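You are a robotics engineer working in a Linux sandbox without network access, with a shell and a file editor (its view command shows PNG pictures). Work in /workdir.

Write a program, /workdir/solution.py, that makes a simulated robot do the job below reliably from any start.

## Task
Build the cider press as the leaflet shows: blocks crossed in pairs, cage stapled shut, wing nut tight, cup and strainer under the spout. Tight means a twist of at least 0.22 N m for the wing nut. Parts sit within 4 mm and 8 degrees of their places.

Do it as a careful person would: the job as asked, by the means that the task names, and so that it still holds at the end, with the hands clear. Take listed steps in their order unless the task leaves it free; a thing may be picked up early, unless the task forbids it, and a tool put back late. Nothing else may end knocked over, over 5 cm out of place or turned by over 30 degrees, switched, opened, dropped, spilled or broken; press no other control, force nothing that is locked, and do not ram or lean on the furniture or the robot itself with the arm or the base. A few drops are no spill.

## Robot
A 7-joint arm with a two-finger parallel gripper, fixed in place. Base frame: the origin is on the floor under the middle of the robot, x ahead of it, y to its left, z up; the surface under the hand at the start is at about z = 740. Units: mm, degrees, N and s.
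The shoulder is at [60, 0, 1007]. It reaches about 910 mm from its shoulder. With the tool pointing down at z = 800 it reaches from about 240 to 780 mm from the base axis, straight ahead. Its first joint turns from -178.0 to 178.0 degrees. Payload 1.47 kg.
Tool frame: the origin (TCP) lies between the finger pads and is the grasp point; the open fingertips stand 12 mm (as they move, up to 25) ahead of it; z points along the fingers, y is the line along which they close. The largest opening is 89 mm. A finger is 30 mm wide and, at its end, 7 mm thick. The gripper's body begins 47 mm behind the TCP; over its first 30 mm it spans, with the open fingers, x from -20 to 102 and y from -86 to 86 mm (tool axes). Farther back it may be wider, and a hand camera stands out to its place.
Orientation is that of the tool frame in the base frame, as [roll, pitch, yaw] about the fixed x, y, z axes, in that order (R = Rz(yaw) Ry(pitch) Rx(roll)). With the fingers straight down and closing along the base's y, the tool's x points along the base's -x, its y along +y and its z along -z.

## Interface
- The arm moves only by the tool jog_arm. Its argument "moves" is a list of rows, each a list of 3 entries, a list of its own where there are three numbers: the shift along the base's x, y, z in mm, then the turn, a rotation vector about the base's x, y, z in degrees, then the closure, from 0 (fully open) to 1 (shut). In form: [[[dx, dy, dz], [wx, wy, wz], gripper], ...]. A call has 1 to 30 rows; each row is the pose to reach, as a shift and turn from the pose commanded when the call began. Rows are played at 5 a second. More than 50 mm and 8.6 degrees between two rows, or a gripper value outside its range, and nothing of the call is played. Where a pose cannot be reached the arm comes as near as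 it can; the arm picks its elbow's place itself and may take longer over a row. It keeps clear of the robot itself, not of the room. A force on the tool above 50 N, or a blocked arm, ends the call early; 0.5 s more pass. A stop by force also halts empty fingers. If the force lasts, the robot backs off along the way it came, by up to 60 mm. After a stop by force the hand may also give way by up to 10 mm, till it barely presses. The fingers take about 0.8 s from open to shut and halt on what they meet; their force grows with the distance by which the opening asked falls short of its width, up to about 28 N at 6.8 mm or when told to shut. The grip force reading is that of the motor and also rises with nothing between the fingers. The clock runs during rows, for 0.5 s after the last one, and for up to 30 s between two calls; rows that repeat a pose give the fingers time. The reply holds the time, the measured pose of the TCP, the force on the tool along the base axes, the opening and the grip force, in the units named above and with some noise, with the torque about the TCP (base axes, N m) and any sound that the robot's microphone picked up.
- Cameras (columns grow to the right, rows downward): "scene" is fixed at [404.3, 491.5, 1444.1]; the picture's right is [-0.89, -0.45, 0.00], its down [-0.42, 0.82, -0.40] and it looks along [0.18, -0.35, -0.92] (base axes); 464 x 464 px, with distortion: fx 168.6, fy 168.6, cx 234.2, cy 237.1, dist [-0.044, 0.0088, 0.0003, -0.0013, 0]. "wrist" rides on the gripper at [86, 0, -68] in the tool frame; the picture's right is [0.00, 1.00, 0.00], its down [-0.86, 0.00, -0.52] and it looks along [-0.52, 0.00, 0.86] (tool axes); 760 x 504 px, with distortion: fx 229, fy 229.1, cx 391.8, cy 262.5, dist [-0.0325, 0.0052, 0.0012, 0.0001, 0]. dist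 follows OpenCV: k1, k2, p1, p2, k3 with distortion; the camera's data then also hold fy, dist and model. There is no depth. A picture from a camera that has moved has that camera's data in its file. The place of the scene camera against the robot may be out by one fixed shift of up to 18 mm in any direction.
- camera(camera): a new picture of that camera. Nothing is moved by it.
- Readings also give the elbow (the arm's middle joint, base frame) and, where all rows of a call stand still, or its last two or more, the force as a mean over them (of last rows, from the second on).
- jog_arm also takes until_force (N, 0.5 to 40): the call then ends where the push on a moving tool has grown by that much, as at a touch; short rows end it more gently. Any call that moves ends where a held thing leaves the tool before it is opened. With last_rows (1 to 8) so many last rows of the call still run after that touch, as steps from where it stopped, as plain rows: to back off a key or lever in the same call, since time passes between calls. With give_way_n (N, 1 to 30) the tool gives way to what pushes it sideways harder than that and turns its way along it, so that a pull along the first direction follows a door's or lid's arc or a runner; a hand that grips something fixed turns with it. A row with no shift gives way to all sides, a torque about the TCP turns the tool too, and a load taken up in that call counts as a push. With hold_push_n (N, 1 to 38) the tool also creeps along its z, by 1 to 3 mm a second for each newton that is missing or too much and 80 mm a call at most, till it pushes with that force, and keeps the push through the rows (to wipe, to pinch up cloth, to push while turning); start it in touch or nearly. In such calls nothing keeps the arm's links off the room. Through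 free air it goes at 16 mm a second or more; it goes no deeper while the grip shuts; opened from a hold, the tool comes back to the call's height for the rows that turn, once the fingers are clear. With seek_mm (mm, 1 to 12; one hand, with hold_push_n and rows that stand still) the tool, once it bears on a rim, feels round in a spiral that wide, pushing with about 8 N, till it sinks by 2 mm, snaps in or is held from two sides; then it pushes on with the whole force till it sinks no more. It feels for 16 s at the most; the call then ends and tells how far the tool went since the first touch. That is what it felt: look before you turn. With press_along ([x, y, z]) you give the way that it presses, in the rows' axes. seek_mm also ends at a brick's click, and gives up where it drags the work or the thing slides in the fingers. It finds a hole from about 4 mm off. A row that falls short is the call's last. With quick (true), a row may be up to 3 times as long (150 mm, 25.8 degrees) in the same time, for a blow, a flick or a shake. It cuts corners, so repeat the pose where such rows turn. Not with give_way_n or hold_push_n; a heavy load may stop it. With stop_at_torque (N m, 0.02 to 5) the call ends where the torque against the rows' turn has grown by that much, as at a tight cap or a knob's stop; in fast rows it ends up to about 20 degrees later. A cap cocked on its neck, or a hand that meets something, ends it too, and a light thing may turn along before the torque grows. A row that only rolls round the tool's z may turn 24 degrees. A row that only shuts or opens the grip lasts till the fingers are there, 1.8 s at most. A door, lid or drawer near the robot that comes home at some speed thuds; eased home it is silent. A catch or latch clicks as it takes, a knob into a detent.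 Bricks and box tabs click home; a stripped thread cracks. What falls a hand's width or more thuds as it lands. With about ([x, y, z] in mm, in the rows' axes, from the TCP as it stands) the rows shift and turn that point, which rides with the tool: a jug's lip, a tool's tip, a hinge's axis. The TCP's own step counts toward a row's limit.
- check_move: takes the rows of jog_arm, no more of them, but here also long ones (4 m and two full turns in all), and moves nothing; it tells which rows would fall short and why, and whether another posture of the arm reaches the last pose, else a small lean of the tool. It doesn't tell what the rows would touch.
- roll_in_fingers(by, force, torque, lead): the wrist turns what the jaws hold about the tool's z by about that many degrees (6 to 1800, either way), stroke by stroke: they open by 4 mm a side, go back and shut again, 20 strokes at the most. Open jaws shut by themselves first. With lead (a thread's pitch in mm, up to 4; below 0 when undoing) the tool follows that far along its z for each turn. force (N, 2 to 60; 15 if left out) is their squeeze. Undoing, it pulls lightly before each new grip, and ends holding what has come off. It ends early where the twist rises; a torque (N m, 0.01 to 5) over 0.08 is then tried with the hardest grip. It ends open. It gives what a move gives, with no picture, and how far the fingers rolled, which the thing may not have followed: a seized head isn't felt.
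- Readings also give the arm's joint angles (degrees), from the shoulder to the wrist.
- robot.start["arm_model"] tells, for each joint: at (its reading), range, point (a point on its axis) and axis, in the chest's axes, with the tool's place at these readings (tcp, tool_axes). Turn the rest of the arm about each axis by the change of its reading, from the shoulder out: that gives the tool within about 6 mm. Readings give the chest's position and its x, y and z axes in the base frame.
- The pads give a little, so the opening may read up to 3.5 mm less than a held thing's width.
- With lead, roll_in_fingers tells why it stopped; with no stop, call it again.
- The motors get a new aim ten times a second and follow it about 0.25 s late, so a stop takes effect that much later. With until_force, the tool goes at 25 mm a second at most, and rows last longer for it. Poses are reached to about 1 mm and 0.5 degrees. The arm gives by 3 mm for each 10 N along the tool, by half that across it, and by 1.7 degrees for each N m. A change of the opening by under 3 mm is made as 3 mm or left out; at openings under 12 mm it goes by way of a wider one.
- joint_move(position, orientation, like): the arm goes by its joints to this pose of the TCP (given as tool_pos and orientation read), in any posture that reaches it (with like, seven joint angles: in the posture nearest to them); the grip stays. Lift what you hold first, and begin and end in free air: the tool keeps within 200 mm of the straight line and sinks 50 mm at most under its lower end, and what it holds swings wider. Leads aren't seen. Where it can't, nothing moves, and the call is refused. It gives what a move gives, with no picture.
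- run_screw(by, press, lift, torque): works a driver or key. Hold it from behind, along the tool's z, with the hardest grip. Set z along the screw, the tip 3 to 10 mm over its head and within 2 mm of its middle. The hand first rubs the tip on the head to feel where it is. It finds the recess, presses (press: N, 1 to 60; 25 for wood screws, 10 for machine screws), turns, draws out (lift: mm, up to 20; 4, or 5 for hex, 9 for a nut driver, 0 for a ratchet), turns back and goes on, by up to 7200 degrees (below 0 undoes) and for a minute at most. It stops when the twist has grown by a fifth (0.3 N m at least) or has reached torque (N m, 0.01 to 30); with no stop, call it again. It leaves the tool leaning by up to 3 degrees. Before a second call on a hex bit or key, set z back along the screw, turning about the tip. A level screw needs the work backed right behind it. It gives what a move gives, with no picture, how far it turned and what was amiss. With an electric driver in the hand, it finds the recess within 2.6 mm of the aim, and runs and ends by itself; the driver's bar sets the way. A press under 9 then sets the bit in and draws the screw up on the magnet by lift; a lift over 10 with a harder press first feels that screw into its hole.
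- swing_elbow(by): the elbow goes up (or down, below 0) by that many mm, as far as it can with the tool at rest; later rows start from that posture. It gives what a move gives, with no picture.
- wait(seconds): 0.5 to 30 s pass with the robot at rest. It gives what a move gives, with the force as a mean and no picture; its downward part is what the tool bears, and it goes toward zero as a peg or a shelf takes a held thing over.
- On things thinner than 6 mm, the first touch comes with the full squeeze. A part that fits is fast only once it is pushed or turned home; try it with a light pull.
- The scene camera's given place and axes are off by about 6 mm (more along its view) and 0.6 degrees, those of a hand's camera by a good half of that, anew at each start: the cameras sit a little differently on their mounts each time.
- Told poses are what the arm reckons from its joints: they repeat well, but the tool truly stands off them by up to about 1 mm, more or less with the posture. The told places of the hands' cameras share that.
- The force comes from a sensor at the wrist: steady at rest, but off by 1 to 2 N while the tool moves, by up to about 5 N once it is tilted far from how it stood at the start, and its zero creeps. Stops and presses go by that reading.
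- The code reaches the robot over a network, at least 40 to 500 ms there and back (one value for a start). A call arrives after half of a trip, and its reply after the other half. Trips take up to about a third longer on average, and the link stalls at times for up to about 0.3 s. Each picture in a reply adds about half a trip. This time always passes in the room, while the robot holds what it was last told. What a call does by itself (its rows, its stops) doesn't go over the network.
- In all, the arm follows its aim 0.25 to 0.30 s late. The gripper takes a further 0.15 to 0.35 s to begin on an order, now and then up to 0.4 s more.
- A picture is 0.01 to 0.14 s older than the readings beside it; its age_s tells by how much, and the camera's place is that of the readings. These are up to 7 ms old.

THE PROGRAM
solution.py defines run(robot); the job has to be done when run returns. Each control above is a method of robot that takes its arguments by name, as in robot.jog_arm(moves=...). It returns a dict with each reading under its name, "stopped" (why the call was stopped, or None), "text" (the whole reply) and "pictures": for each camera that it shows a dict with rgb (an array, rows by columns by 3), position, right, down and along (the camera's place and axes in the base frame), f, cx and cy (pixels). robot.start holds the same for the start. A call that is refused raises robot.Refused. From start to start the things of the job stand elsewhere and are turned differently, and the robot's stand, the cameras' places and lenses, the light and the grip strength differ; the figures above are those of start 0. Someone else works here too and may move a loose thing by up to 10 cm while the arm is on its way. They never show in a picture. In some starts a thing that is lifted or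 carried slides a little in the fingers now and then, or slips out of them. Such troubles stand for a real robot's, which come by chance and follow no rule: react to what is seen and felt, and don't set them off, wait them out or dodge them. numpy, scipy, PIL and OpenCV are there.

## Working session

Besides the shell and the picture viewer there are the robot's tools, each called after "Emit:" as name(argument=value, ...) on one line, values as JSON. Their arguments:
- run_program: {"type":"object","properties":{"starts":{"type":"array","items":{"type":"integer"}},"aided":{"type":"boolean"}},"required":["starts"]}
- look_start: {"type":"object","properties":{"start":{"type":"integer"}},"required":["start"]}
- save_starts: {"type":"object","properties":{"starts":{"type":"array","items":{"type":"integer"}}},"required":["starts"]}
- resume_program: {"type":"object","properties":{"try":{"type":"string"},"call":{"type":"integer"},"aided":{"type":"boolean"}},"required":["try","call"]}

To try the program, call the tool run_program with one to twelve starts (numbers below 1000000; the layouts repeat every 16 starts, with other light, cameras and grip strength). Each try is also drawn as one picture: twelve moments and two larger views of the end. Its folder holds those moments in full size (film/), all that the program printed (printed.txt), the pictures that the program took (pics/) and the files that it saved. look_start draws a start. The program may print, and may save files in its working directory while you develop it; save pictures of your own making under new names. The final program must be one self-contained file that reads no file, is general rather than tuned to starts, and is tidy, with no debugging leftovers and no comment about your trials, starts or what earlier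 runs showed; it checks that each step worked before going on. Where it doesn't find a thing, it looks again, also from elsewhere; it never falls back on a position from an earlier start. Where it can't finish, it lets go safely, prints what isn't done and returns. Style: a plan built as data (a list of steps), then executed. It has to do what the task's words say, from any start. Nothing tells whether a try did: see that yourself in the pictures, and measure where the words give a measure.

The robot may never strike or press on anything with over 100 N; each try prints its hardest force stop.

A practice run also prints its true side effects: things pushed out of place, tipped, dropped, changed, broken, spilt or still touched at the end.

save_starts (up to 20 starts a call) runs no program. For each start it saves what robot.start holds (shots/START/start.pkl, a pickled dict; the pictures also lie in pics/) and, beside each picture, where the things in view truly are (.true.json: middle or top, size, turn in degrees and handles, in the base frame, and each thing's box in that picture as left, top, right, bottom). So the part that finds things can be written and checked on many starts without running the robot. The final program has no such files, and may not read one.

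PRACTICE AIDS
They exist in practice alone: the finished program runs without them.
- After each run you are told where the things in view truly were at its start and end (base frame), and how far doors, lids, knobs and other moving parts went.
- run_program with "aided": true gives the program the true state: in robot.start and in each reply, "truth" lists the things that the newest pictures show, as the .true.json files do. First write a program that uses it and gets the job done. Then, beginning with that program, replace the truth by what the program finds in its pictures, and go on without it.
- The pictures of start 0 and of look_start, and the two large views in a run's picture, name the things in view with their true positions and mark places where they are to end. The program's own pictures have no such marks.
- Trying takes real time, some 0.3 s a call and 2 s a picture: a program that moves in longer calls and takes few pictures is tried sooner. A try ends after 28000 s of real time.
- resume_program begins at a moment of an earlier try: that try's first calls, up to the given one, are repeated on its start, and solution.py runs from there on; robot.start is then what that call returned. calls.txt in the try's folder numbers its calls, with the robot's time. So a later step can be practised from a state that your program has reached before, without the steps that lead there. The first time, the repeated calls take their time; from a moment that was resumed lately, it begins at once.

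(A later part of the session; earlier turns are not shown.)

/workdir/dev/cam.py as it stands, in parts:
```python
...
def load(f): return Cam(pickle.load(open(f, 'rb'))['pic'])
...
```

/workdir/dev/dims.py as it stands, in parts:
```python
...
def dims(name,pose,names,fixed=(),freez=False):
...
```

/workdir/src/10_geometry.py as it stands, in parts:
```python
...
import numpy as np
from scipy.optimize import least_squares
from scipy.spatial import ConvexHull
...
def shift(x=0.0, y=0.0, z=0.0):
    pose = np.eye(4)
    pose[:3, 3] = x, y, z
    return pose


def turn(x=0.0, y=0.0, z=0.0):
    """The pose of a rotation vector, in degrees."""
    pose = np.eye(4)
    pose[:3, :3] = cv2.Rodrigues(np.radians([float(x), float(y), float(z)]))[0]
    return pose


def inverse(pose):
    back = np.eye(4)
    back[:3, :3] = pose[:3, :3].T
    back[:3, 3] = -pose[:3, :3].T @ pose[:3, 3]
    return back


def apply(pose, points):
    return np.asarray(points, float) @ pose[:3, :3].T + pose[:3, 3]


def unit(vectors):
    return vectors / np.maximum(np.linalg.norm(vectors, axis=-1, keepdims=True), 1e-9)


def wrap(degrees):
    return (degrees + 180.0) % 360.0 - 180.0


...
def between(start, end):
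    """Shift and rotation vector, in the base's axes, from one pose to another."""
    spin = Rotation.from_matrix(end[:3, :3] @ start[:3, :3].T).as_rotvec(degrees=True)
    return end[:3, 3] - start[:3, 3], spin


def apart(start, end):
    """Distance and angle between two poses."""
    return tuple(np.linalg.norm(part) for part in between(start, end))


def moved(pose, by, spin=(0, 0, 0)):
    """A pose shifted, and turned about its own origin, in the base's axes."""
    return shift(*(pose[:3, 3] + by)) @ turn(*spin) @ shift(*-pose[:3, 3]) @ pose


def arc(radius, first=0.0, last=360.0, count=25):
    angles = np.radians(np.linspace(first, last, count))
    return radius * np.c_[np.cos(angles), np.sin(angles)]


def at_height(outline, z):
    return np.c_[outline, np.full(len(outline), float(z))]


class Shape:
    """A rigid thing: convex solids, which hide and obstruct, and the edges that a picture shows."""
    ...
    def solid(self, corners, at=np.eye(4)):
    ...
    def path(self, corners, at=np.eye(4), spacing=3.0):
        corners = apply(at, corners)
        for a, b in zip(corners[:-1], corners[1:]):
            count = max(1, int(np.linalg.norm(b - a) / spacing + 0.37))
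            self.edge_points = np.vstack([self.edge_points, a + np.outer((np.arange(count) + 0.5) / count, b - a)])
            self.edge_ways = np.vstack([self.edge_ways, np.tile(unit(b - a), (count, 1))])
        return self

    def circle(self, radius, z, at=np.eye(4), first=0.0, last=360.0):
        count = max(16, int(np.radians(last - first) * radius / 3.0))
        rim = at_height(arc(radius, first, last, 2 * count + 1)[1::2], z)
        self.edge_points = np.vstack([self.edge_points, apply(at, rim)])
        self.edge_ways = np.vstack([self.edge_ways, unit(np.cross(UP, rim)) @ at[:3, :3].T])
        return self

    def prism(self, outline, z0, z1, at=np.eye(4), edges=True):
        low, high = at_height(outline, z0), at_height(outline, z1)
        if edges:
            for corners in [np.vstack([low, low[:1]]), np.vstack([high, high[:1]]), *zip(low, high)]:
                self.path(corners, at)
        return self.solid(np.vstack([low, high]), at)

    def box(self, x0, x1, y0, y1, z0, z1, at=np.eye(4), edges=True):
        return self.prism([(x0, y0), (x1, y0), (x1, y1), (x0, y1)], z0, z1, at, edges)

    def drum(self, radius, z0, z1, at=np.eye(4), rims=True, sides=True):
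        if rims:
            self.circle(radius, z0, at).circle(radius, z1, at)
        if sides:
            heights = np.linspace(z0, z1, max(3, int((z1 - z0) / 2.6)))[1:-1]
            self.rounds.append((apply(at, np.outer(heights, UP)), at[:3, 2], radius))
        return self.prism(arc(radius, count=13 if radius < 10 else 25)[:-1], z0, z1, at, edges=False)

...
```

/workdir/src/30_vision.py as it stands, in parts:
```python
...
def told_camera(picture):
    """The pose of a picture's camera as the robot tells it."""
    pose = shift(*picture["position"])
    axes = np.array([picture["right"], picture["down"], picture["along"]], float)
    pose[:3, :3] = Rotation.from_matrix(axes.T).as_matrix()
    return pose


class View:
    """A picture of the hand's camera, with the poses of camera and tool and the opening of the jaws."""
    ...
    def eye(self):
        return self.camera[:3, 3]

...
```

View /workdir/view/a.png

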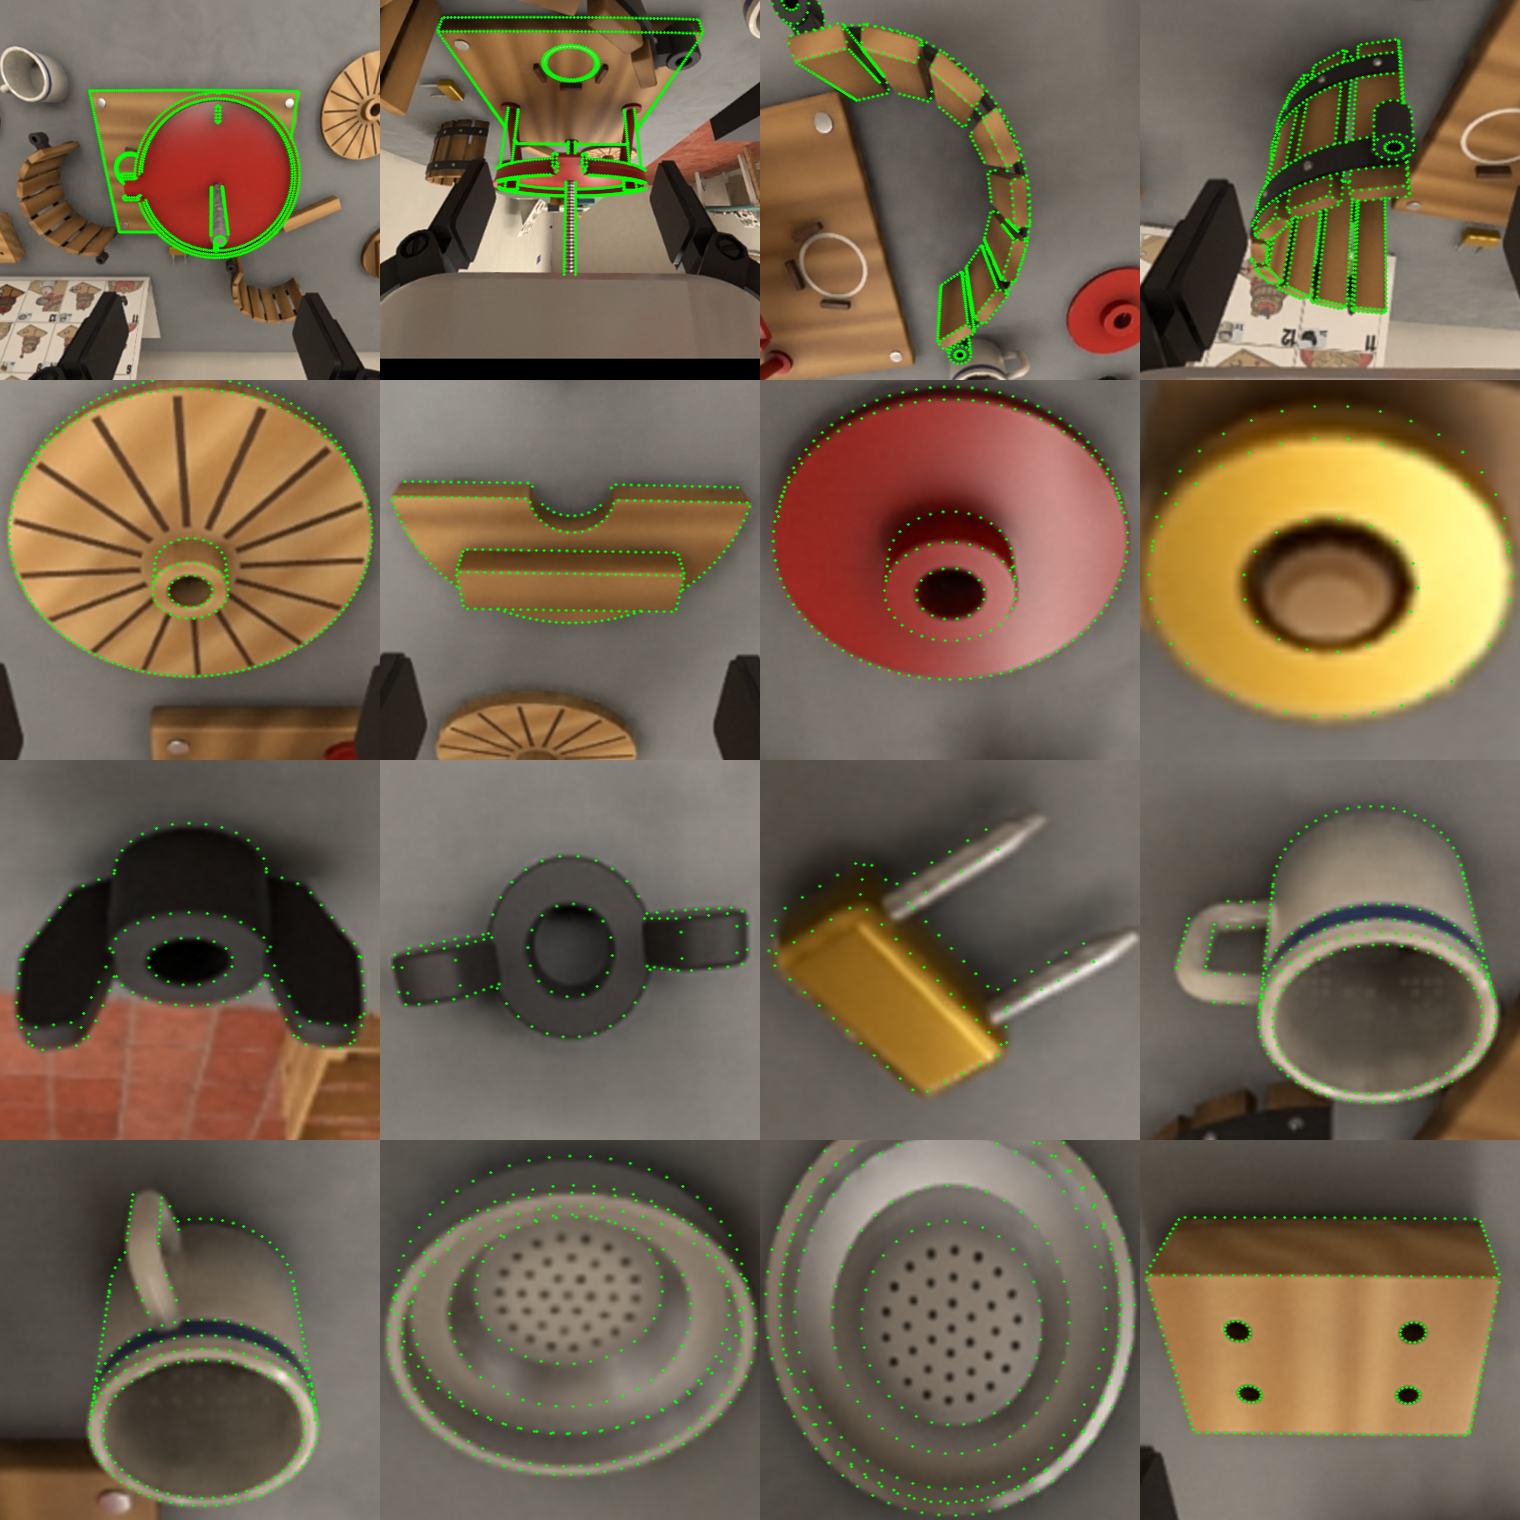

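```bash
cd /workdir
python3 - <<'EOF'
import json
print({th['foot_top_z'][0] for i in range(16) for th in json.load(open(f'/workdir/shots/{i}/pics/000_wrist.true.json'))['things']})
EOF
cat > src/20_hand.py <<'EOF'


# ------------------------------------------------------------------ the hand

OPEN = 88.8


def tip_of(gap):
    """How far the fingertips stand ahead of the TCP at an opening."""
    return np.sqrt(55.0 ** 2 - (gap / 2 - 9.0) ** 2) - 29.9


def hand_shape(gap):
    """Fingers, linkage and body at an opening, in the tool's frame."""
    return _hand_shape(int(round(gap)))


@lru_cache(maxsize=None)
def _hand_shape(gap):
    half, tip, hand = gap / 2, tip_of(gap), Shape()
    for at in (np.eye(4), turn(z=180)):
        hand.box(-15.5, 15.5, half, half + 7, tip - 39, tip, at, edges=False)
        hand.box(-13, 13, half + 4, half + 12, tip - 44, tip - 11, at, edges=False)
        knuckle = [(half + 33, tip - 58), (half + 33, tip - 68), (half + 5, tip - 50)]
        for rest in ([(half + 5, tip - 36), (half + 17, tip - 38)], [(48, -97), (14, -76)]):
            hand.solid([(x, y, z) for x in (-13, 13) for y, z in knuckle + rest], at)
    return hand.solid([(x * a, y * b, z) for a in (-1, 1) for b in (-1, 1) for x, y, z in (
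        (20, 40, -47), (15, 50, -49), (26, 44, -56), (20, 54, -60), (30, 30, -77), (22, 54, -90),
        (34, 20, -110), (38, 12, -150), (20, 47, -145))])


def skin(corners, spacing):
    """Points all over the surface of a convex solid."""
    points = []
    for a, b, c in corners[ConvexHull(corners).simplices]:
        count = int(max(np.linalg.norm([b - a, c - a, c - b], axis=1)) / (spacing / 2)) + 1
        points += [a + (i * (b - a) + j * (c - a)) / count for i in range(count + 1) for j in range(count + 1 - i)]
    points = np.vstack([corners, points])
    thinned = np.unique(np.floor(points / spacing), axis=0, return_index=True)[1]
    return np.vstack([corners, points[thinned]])


@lru_cache(maxsize=None)
def _hand_skin(gap):
    rear = Shape().box(-58, -30, -16, 16, -123, -85, edges=False)
    rear.solid([(x, y, z) for y in (-22, 22) for x, z in ((104, -56), (120, -84), (112, -102), (84, -106), (66, -78))])
    rear.solid([(x, y, z) for y in (-10, 10) for x, z in ((76, -86), (86, -100), (30, -132), (30, -112))])
    rear.drum(39, -190, -150).box(-11, 11, -56, -30, -184, -162, edges=False)
    hulls = _hand_shape(gap).hulls
    pads, links = hulls[0:8:4], hulls[1:4] + hulls[5:]
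    return (np.vstack([skin(hull, 5.0) for hull in pads]),
            np.vstack([skin(hull, 9.0) for hull in links + rear.hulls]))


def hand_skin(gap):
    """Points on the two pads, and on all the rest of the hand with its camera and boxes."""
    return _hand_skin(int(round(gap)))
EOF
sed -i '1i from dataclasses import dataclass, field\nfrom functools import lru_cache\n' src/10_geometry.py
sed -i 's/^from scipy.optimize import least_squares/from scipy import fft/' src/10_geometry.py
cat > src/25_parts.py <<'EOF'


# ----------------------------------------------------------------- the things
# Each shape stands on z = 0 as it lies on the table. The press's x axis runs from the spindle to the spout.

TABLE = 740.0
BOARD, FLOOR, SPINDLE_TOP, CUP_X = 16.0, 103.3, 247.4, 131.8
LUG_X, LUG_Y, LUG_TOP = 12.0, 91.0, 86.0
REST_TOP = 32.3
LYING = shift(z=6) @ turn(x=90)     # a staple on its side, from the frame in which its legs point down
LEG = 25.0


def press_shape():
    press = Shape().box(-110.3, 173.7, -107, 107, 0, BOARD).drum(98.8, 99, FLOOR, rims=False, sides=False)
    for radius, z in ((98.8, 114.3), (93.6, 114.3), (93.6, FLOOR), (98.8, 99)):
        press.circle(radius, z, first=10, last=350)
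    for angle in range(15, 360, 15):
        press.box(93.6, 98.3, -12.6, 12.6, 99, 114.3, turn(z=angle), edges=False)
    for side in (1, -1):
        press.box(-2, 2, side * 71.3, side * 87.4, FLOOR, 116)
        press.box(98.8, 117.2, side * 11.3, side * 14.7, 99.5, 112.3)
        press.box(-13, 13, -3.5, 3.5, BOARD, BOARD + 8, shift(CUP_X - 11, side * 31.5) @ turn(z=side * 18), edges=False)
    press.box(93.6, 117.2, -11.3, 11.3, 99.5, FLOOR, edges=False)
    press.drum(6.7, FLOOR, SPINDLE_TOP - 5, rims=False).drum(4, SPINDLE_TOP - 5, SPINDLE_TOP, rims=False, sides=False)
    press.circle(4, SPINDLE_TOP).circle(27.1, BOARD, shift(CUP_X)).circle(23.8, BOARD, shift(CUP_X))
    for angle in (60, 180, 300):
        press.drum(6.5, BOARD, 99, turn(z=angle) @ shift(88.7), rims=False)
    return press


def cage_shape():
    cage = Shape()
    for stave in range(8):
        cage.box(70.7, 78.3, -11.15, 11.15, 0, 94, turn(z=(stave - 3.5) * 22.12))
    for z0, z1 in ((14, 30), (70, 86)):
        cage.circle(80.5, z0, first=-84, last=84).circle(80.5, z1, first=-84, last=84)
        for angle in range(-77, 78, 14):
            cage.box(78.3, 80, -9.8, 9.8, z0, z1, turn(z=angle), edges=False)
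    for side in (1, -1):
        at = shift(LUG_X, side * LUG_Y)
        cage.drum(7.3, 69, LUG_TOP, at).circle(3.3, LUG_TOP, at)
    return cage


def moon_shape():
    moon = Shape().box(24.2, 43.4, -42.6, 42.6, 12, 26).prism(arc(65.6, -76, 76, 13), 0, 12, edges=False)
    for side in (1, -1):
        moon.prism([(1, side * 15.5), (1, side * 65.6), (16, side * 63.6), (16, side * 8)], 0, 12, edges=False)
    for z in (0, 12):
        moon.circle(65.6, z, first=-89, last=89).circle(15.5, z, first=-86, last=86)
        moon.path([(1, 15.5, z), (1, 65.6, z)]).path([(1, -15.5, z), (1, -65.6, z)])
    return moon


def nut_shape():
    nut = Shape().drum(14.8, 0, 20).circle(7.6, 20)
    wing = [(13, 2), (21.5, 6.3), (29.7, 20.5), (29.1, 32), (26.8, 35.3), (18.2, 34.1), (13, 20)]
    for angle in (0, 180):
        nut.prism(wing, -3.9, 3.9, turn(z=angle) @ turn(x=90))
    return nut


def staple_shape():
    staple = Shape().box(-17.5, 17.5, -5.5, 5.5, 0.4, 17.6, LYING)
    for side in (1, -1):
        at = LYING @ shift(side * LUG_X)
        staple.drum(1.7, -20, 0, at, rims=False).drum(1.0, -LEG, -20, at, rims=False, sides=False)
    return staple


def cup_shape():
    cup = Shape().drum(27, 0, 54).circle(23.9, 54).circle(27, 43.9).circle(27, 49.5)
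    cup.drum(3.5, 14, 41, shift(45.3), rims=False)
    for z in (12.9, 42.8):
        cup.drum(3.5, 27, 43, shift(z=z) @ turn(y=90), rims=False)
    return cup.path([(29, -3.4, 44), (47, -3.4, 44), (48.8, 0, 44), (47, 3.4, 44), (29, 3.4, 44)], spacing=1.5)


def strainer_shape():
    strainer = Shape().circle(29, 17).circle(26.9, 17).circle(29, 7).circle(19.9, 9).circle(15.9, 2)
    for angle in range(0, 360, 20):
        strainer.box(26.9, 28.6, -5, 5, 7, 17, turn(z=angle), edges=False)
        strainer.box(19.9, 28, -4.4, 4.4, 7, 9, turn(z=angle), edges=False)
    return strainer.drum(17, 0, 2, rims=False, sides=False)


def rest_shape():
    rest = Shape().box(-44.8, 44.8, -29.8, 29.8, 0, REST_TOP)
    for x in (-24, 24):
        for y in (-LUG_X, LUG_X):
            rest.circle(3.5, REST_TOP, shift(x, y))
    return rest


def leaflet_shape():
    """The sheet leans back along its x axis; its foot lies along y."""
    leaflet = Shape().prism([(0, 0), (150, 260), (200, 0)], -210, 210, turn(x=90), edges=False)
    return leaflet.path([(150, -210, 260), (0, -210, 1), (0, 210, 1), (150, 210, 260), (150, -210, 260)], spacing=8)


@dataclass
class Kind:
    """A kind of thing: how many there are, their shape, its turn of symmetry, and where they show which colour."""
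    name: str
    count: int
    shape: Shape
    period: float
    colour: str
    spots: np.ndarray


def spots_along(x0, x1, y, z):
    return at_height(np.c_[np.linspace(x0, x1, 9), np.full(9, y)], z)


KINDS = {kind.name: kind for kind in [
    Kind("press", 1, press_shape(), 360, "red", at_height(arc(50), FLOOR)),
    Kind("leaflet", 1, leaflet_shape(), 360, "pale", at_height([(3, y) for y in range(-200, 201, 25)], 5)),
    Kind("cage half", 2, cage_shape(), 360, "wood", at_height(arc(74.5, -77.4, 77.4, 8), 94)),
    Kind("drain disc", 1, Shape().drum(67.8, 0, 10).drum(13.8, 10, 24).circle(7.9, 24), 0, "wood",
         at_height(arc(50), 10)),
    Kind("half-moon board", 2, moon_shape(), 360, "wood", at_height(arc(55, -80, 80, 12), 12)),
    Kind("staple rest", 1, rest_shape(), 180, "wood", spots_along(-35, 35, 0, REST_TOP)),
    Kind("pressure plate", 1, Shape().drum(43.8, 0, 6).drum(15.7, 6, 18).circle(8, 18), 0, "red",
         at_height(arc(32), 6)),
    Kind("cup", 1, cup_shape(), 360, "pale", at_height(arc(25.5), 54)),
    Kind("block", 6, Shape().box(-49.7, 49.7, -10.85, 10.85, 0, 20), 180, "wood", spots_along(-42, 42, 0, 20)),
    Kind("strainer", 1, strainer_shape(), 0, "grey", at_height(arc(23), 9)),
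    Kind("washer", 1, Shape().drum(17.6, 0, 5).circle(8.4, 5), 0, "brass", at_height(arc(13), 5)),
    Kind("wing nut", 1, nut_shape(), 180, "dark",
         np.vstack([at_height(arc(11, count=9), 20), [(22, 0, 34), (-22, 0, 34)]])),
    Kind("staple", 2, staple_shape(), 360, "brass", spots_along(-13, 13, -9, 12)),
]}
WASHER_STAND = 8.2      # the washer lies that high, round a peg


@dataclass(eq=False)
class Thing:
    kind: Kind
    pose: np.ndarray
    built: bool = False
    trouble: int = 0

    @property
    def body(self):
        return self.kind.shape, self.pose

    @property
    def middle(self):
        return apply(self.pose, self.kind.shape.middle)
EOF
cat > src/40_arm.py <<'EOF'


# ------------------------------------------------------------------- the arm

def tool_down(yaw, lean=0.0):
    """Fingers down with the camera toward yaw; a lean tips the hand's back toward the camera's side."""
    return turn(z=yaw) @ turn(y=lean) @ turn(x=180)


def pose_of(reading):
    pose = shift(*reading["tool_pos"])
    pose[:3, :3] = Rotation.from_euler("xyz", reading["orientation"], degrees=True).as_matrix()
    return pose


class Joints:
    """The arm's kinematics, for many postures at a time."""

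    def __init__(self, start):
        model = start["arm_model"]
        chest = shift(*start["chest position"])
        chest[:3, :3] = Rotation.from_matrix(np.array(start["chest axes"], float).T).as_matrix()
        self.at, self.limits = np.array(model["at"], float), np.array(model["range"], float)
        self.points, self.axes = apply(chest, model["point"]), unit(np.array(model["axis"]) @ chest[:3, :3].T)
        self.tool = shift(*model["tcp"])
        self.tool[:3, :3] = Rotation.from_matrix(np.array(model["tool_axes"], float).T).as_matrix()
        self.tool = chest @ self.tool
        self.shoulder = self.points[0]

    def forward(self, angles):
        """The tool's poses, and a point on and the direction of each joint's axis."""
        chain = np.tile(np.eye(4), (len(angles), 1, 1))
        points, axes = np.zeros((2, len(angles), 7, 3))
        for joint, (point, axis) in enumerate(zip(self.points, self.axes)):
            points[:, joint] = chain[:, :3, :3] @ point + chain[:, :3, 3]
            axes[:, joint] = chain[:, :3, :3] @ axis
            link = np.tile(np.eye(4), (len(angles), 1, 1))
            link[:, :3, :3] = Rotation.from_rotvec(np.outer(angles[:, joint] - self.at[joint], axis),
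                                                   degrees=True).as_matrix()
            link[:, :3, 3] = point - link[:, :3, :3] @ point
            chain = chain @ link
        return chain @ self.tool, points, axes

    def solve(self, poses, near=None):
        """Postures for these poses, with the elbow up or near given ones, and which of them reach."""
        poses = np.asarray(poses)
        out = poses[:, :3, 3] - self.shoulder
        heading = np.degrees(np.arctan2(out[:, 1], out[:, 0]))
        angles = np.tile([0.0, 15, 0, 100, 0, 65, 0], (len(poses), 1))
        angles[:, 0] = heading
        angles[:, 6] = wrap(heading - np.degrees(np.arctan2(-poses[:, 0, 1], poses[:, 1, 1])) - 180)
        if near is not None:
            angles = np.array(near, float)
        low, high = self.limits[:, 0] + 4, self.limits[:, 1] - 4
        low[3], low[6], high[6] = 34.0, -400.0, 400.0
        freedom = np.array([1, 1, 0.04, 1, 1, 1, 1])
        for _ in range(30):
            tools, points, axes = self.forward(angles)
            spin = Rotation.from_matrix(poses[:, :3, :3] @ tools[:, :3, :3].transpose(0, 2, 1)).as_rotvec()
            miss = np.c_[poses[:, :3, 3] - tools[:, :3, 3], 300 * spin]
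            if np.abs(miss).max() < 0.05:
                break
            rates = np.concatenate([np.cross(axes, tools[:, None, :3, 3] - points), 300 * axes], 2) * freedom[:, None]
            pull = np.linalg.solve(rates.transpose(0, 2, 1) @ rates + 30 * np.eye(6), miss[..., None])
            step = np.degrees((rates @ pull)[..., 0]) * freedom
            angles = np.clip(angles + step * np.minimum(1, 25 / (np.abs(step).max(1, keepdims=True) + 1e-9)), low, high)
        if near is None:
            angles[:, 6] = wrap(angles[:, 6])
        return angles, (np.abs(miss).max(1) < 0.6) & (np.abs(angles[:, 6]) < self.limits[6, 1] - 10)

    @staticmethod
    def strain(angles):
        """How awkward postures are: stretched, folded, or with the wrist far round or nearly straight."""
        def beyond(value, limit, scale):
            return (np.maximum(value - limit, 0) / scale) ** 2
        return (beyond(-angles[:, 3], -50, 10) + beyond(angles[:, 3], 160, 8) + beyond(np.abs(angles[:, 6]), 110, 40)
                + beyond(np.abs(angles[:, 4]), 35, 30) + beyond(np.abs(angles[:, 2]), 3, 10))

    def links(self, angles):
        """Points along forearm and wrist; the links lie within 55 mm of them."""
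        _, points, axes = self.forward(angles)
        elbow, wrist, flange = points[:, 3], points[:, 5], points[:, 6]
        behind = wrist - 200 * axes[:, 4]
        spine = [elbow, (elbow + behind) / 2, *(behind + (wrist - behind) * share for share in (0, 0.25, 0.5, 0.75, 1)),
                 flange - 50 * axes[:, 6], flange - 110 * axes[:, 6]]
        return np.stack(spine, 1)


class Arm:
    """Moves the robot and takes the hand camera's pictures."""

    def __init__(self, robot):
        self.robot, self.reading, self.joints = robot, robot.start, Joints(robot.start)
        self.closure, self.aim = 0.0, pose_of(robot.start)
        self.told_mount = inverse(self.aim) @ told_camera(robot.start["pictures"]["wrist"])
        self.mount = self.told_mount

    @property
    def pose(self):
        return pose_of(self.reading)

    @property
    def gap(self):
        return self.reading["finger_gap"]

    @property
    def angles(self):
        return np.array(self.reading["joint angles"], float)

    def view_of(self, picture):
        tool = told_camera(picture) @ inverse(self.told_mount)
        return View(picture, tool @ self.mount, tool, self.gap)

    def look(self):
        return self.view_of(self.robot.camera(camera="wrist")["pictures"]["wrist"])

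    def follow(self, poses, **guards):
        """Plays poses as rows. Tells whether all of them were played."""
        for first in range(0, len(poses), 30):
            rows = [[*(part.tolist() for part in between(self.aim, pose)), self.closure]
                    for pose in poses[first:first + 30]]
            self.reading = self.robot.jog_arm(moves=rows, **guards)
            self.aim = poses[first:first + 30][-1]
            if self.reading["stopped"] or apart(self.aim, self.pose)[0] > 8:
                self.aim = self.pose
                return False
        return True

    def line(self, *goals, step=35.0, settle=1, **guards):
        """Goes straight from goal to goal, in rows of that length, and slows down before the last."""
        poses, start = [], self.aim
        for goal in goals:
            by, spin = between(start, goal)
            count = max(1, int(np.ceil(max(np.linalg.norm(by) / step, np.linalg.norm(spin) / 7.0))))
            poses += [moved(start, by * share, spin * share) for share in np.arange(1, count + 1) / count]
            start = goal
        return self.follow(poses + poses[-1:] * settle, **guards)

    def swing(self, pose, angles):
        """Goes to a pose by the joints. Tells whether it got there."""
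        orientation = Rotation.from_matrix(pose[:3, :3]).as_euler("xyz", degrees=True)
        try:
            self.reading = self.robot.joint_move(position=pose[:3, 3].tolist(), orientation=orientation.tolist(),
                                                 like=angles.tolist())
        except self.robot.Refused:
            return False
        arrived = not self.reading["stopped"] and apart(pose, self.pose)[0] < 8
        self.aim = pose if arrived else self.pose
        return arrived

    def jaws(self, gap):
        self.closure = float(np.clip((89.6 - gap) / 90.0, 0, 1)) if gap > 0 else 1.0
        self.follow([self.aim] * 3)
EOF
cat > dev/build.sh <<'EOF'
#!/bin/bash
# usage: dev/build.sh [extra files appended]
cd /workdir; cat src/[0-9]*.py "$@" > solution.py; python3 -m py_compile solution.py && wc -l solution.py
EOF
chmod +x dev/build.sh
cat > dev/x_survey.py <<'EOF'

import pickle
def run(robot):
    np.set_printoptions(precision=1, suppress=True)
    arm = Arm(robot); pics = [robot.start['pictures']['wrist']]
    out = pose_of(robot.start)
    turned = 35 if robot.start['tool_pos'][:2] == [368.1, 67.9] else 0
    ring = [(a, 560, -22) for a in (-60, -30, 0, 30, 60)] + [(a, 330, -5) for a in (60, 0, -60)]
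    for az, r, lean in ring:
        az += turned
        p = shift(60, 0) @ turn(z=az) @ shift(r, 0, 1090) @ tool_down(0, lean)
        q, ok = arm.joints.solve([p]); good = arm.swing(p, q[0])
        if not good or not ok[0]: print('fail', az, r, q, ok)
        pics.append(robot.camera(camera='wrist')['pictures']['wrist'])
    for az, lean in ((100, 25), (-100, 25), (0, 20), (150, -10)):
        p = shift(460, 20, 1075) @ tool_down(az, lean) @ shift(10, 0, 0)
        q, ok = arm.joints.solve([p]); good = arm.swing(p, q[0])
        if not good or not ok[0]: print('fail', az, lean, q, ok)
        pics.append(robot.camera(camera='wrist')['pictures']['wrist'])
    pickle.dump(dict(pics=pics, start=robot.start), open('survey.pkl', 'wb'))
EOF
dev/build.sh dev/x_survey.py; python3 -c "
from solution import *
import time
np.set_printoptions(precision=1, suppress=True)
st=pickle.load(open('shots/0/start.pkl','rb')); J=Joints(st)
P=[shift(60+r,0,770)@tool_down(y,l) for r,y,l in [(190,0,0),(190,90,0),(190,90,15),(190,0,20),(250,90,15),(300,120,30),(700,0,0),(720,0,0),(800,0,-25),(830,0,-40),(500,170,0)]]
t=time.time(); q,ok=J.solve(P); print(time.time()-t); print(np.c_[q,ok,J.strain(q)])
t=time.time(); a,b=hand_skin(30); print(a.shape,b.shape,time.time()-t)
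"
```

```text
{740.0, 748.0}
669 solution.py
0.014559507369995117
[[   0.   -38.     0.   177.     0.    32.3   -0.     0.     4.5]
 [  -0.   -38.     0.   177.     0.    32.3  -90.     0.     4.5]
 [  10.4  -30.5    0.   177.   -27.    34.   -56.4    0.     4.5]
 [   0.   -12.8    0.   167.5   -0.    45.3    0.     1.     0.9]
 [   6.4  -13.4    0.   170.2  -32.3   28.8  -54.4    1.     1.6]
 [  10.2   -5.2    0.1  164.2  -72.1   29.6  -43.     1.     1.8]
 [   0.    61.6    0.    54.9   -0.    63.5    0.     1.     0. ]
 [   0.    71.3    0.    37.    -0.    71.6    0.     1.     1.7]
 [   0.    68.3    0.    51.9    0.    34.8   -0.     1.     0. ]
 [   0.    70.3    0.    57.     0.    12.7   -0.     1.     0. ]
 [   0.    23.6    0.   121.8   -0.    34.6 -170.     0.     2.3]]
(296, 3) (1778, 3) 0.20481085777282715
```

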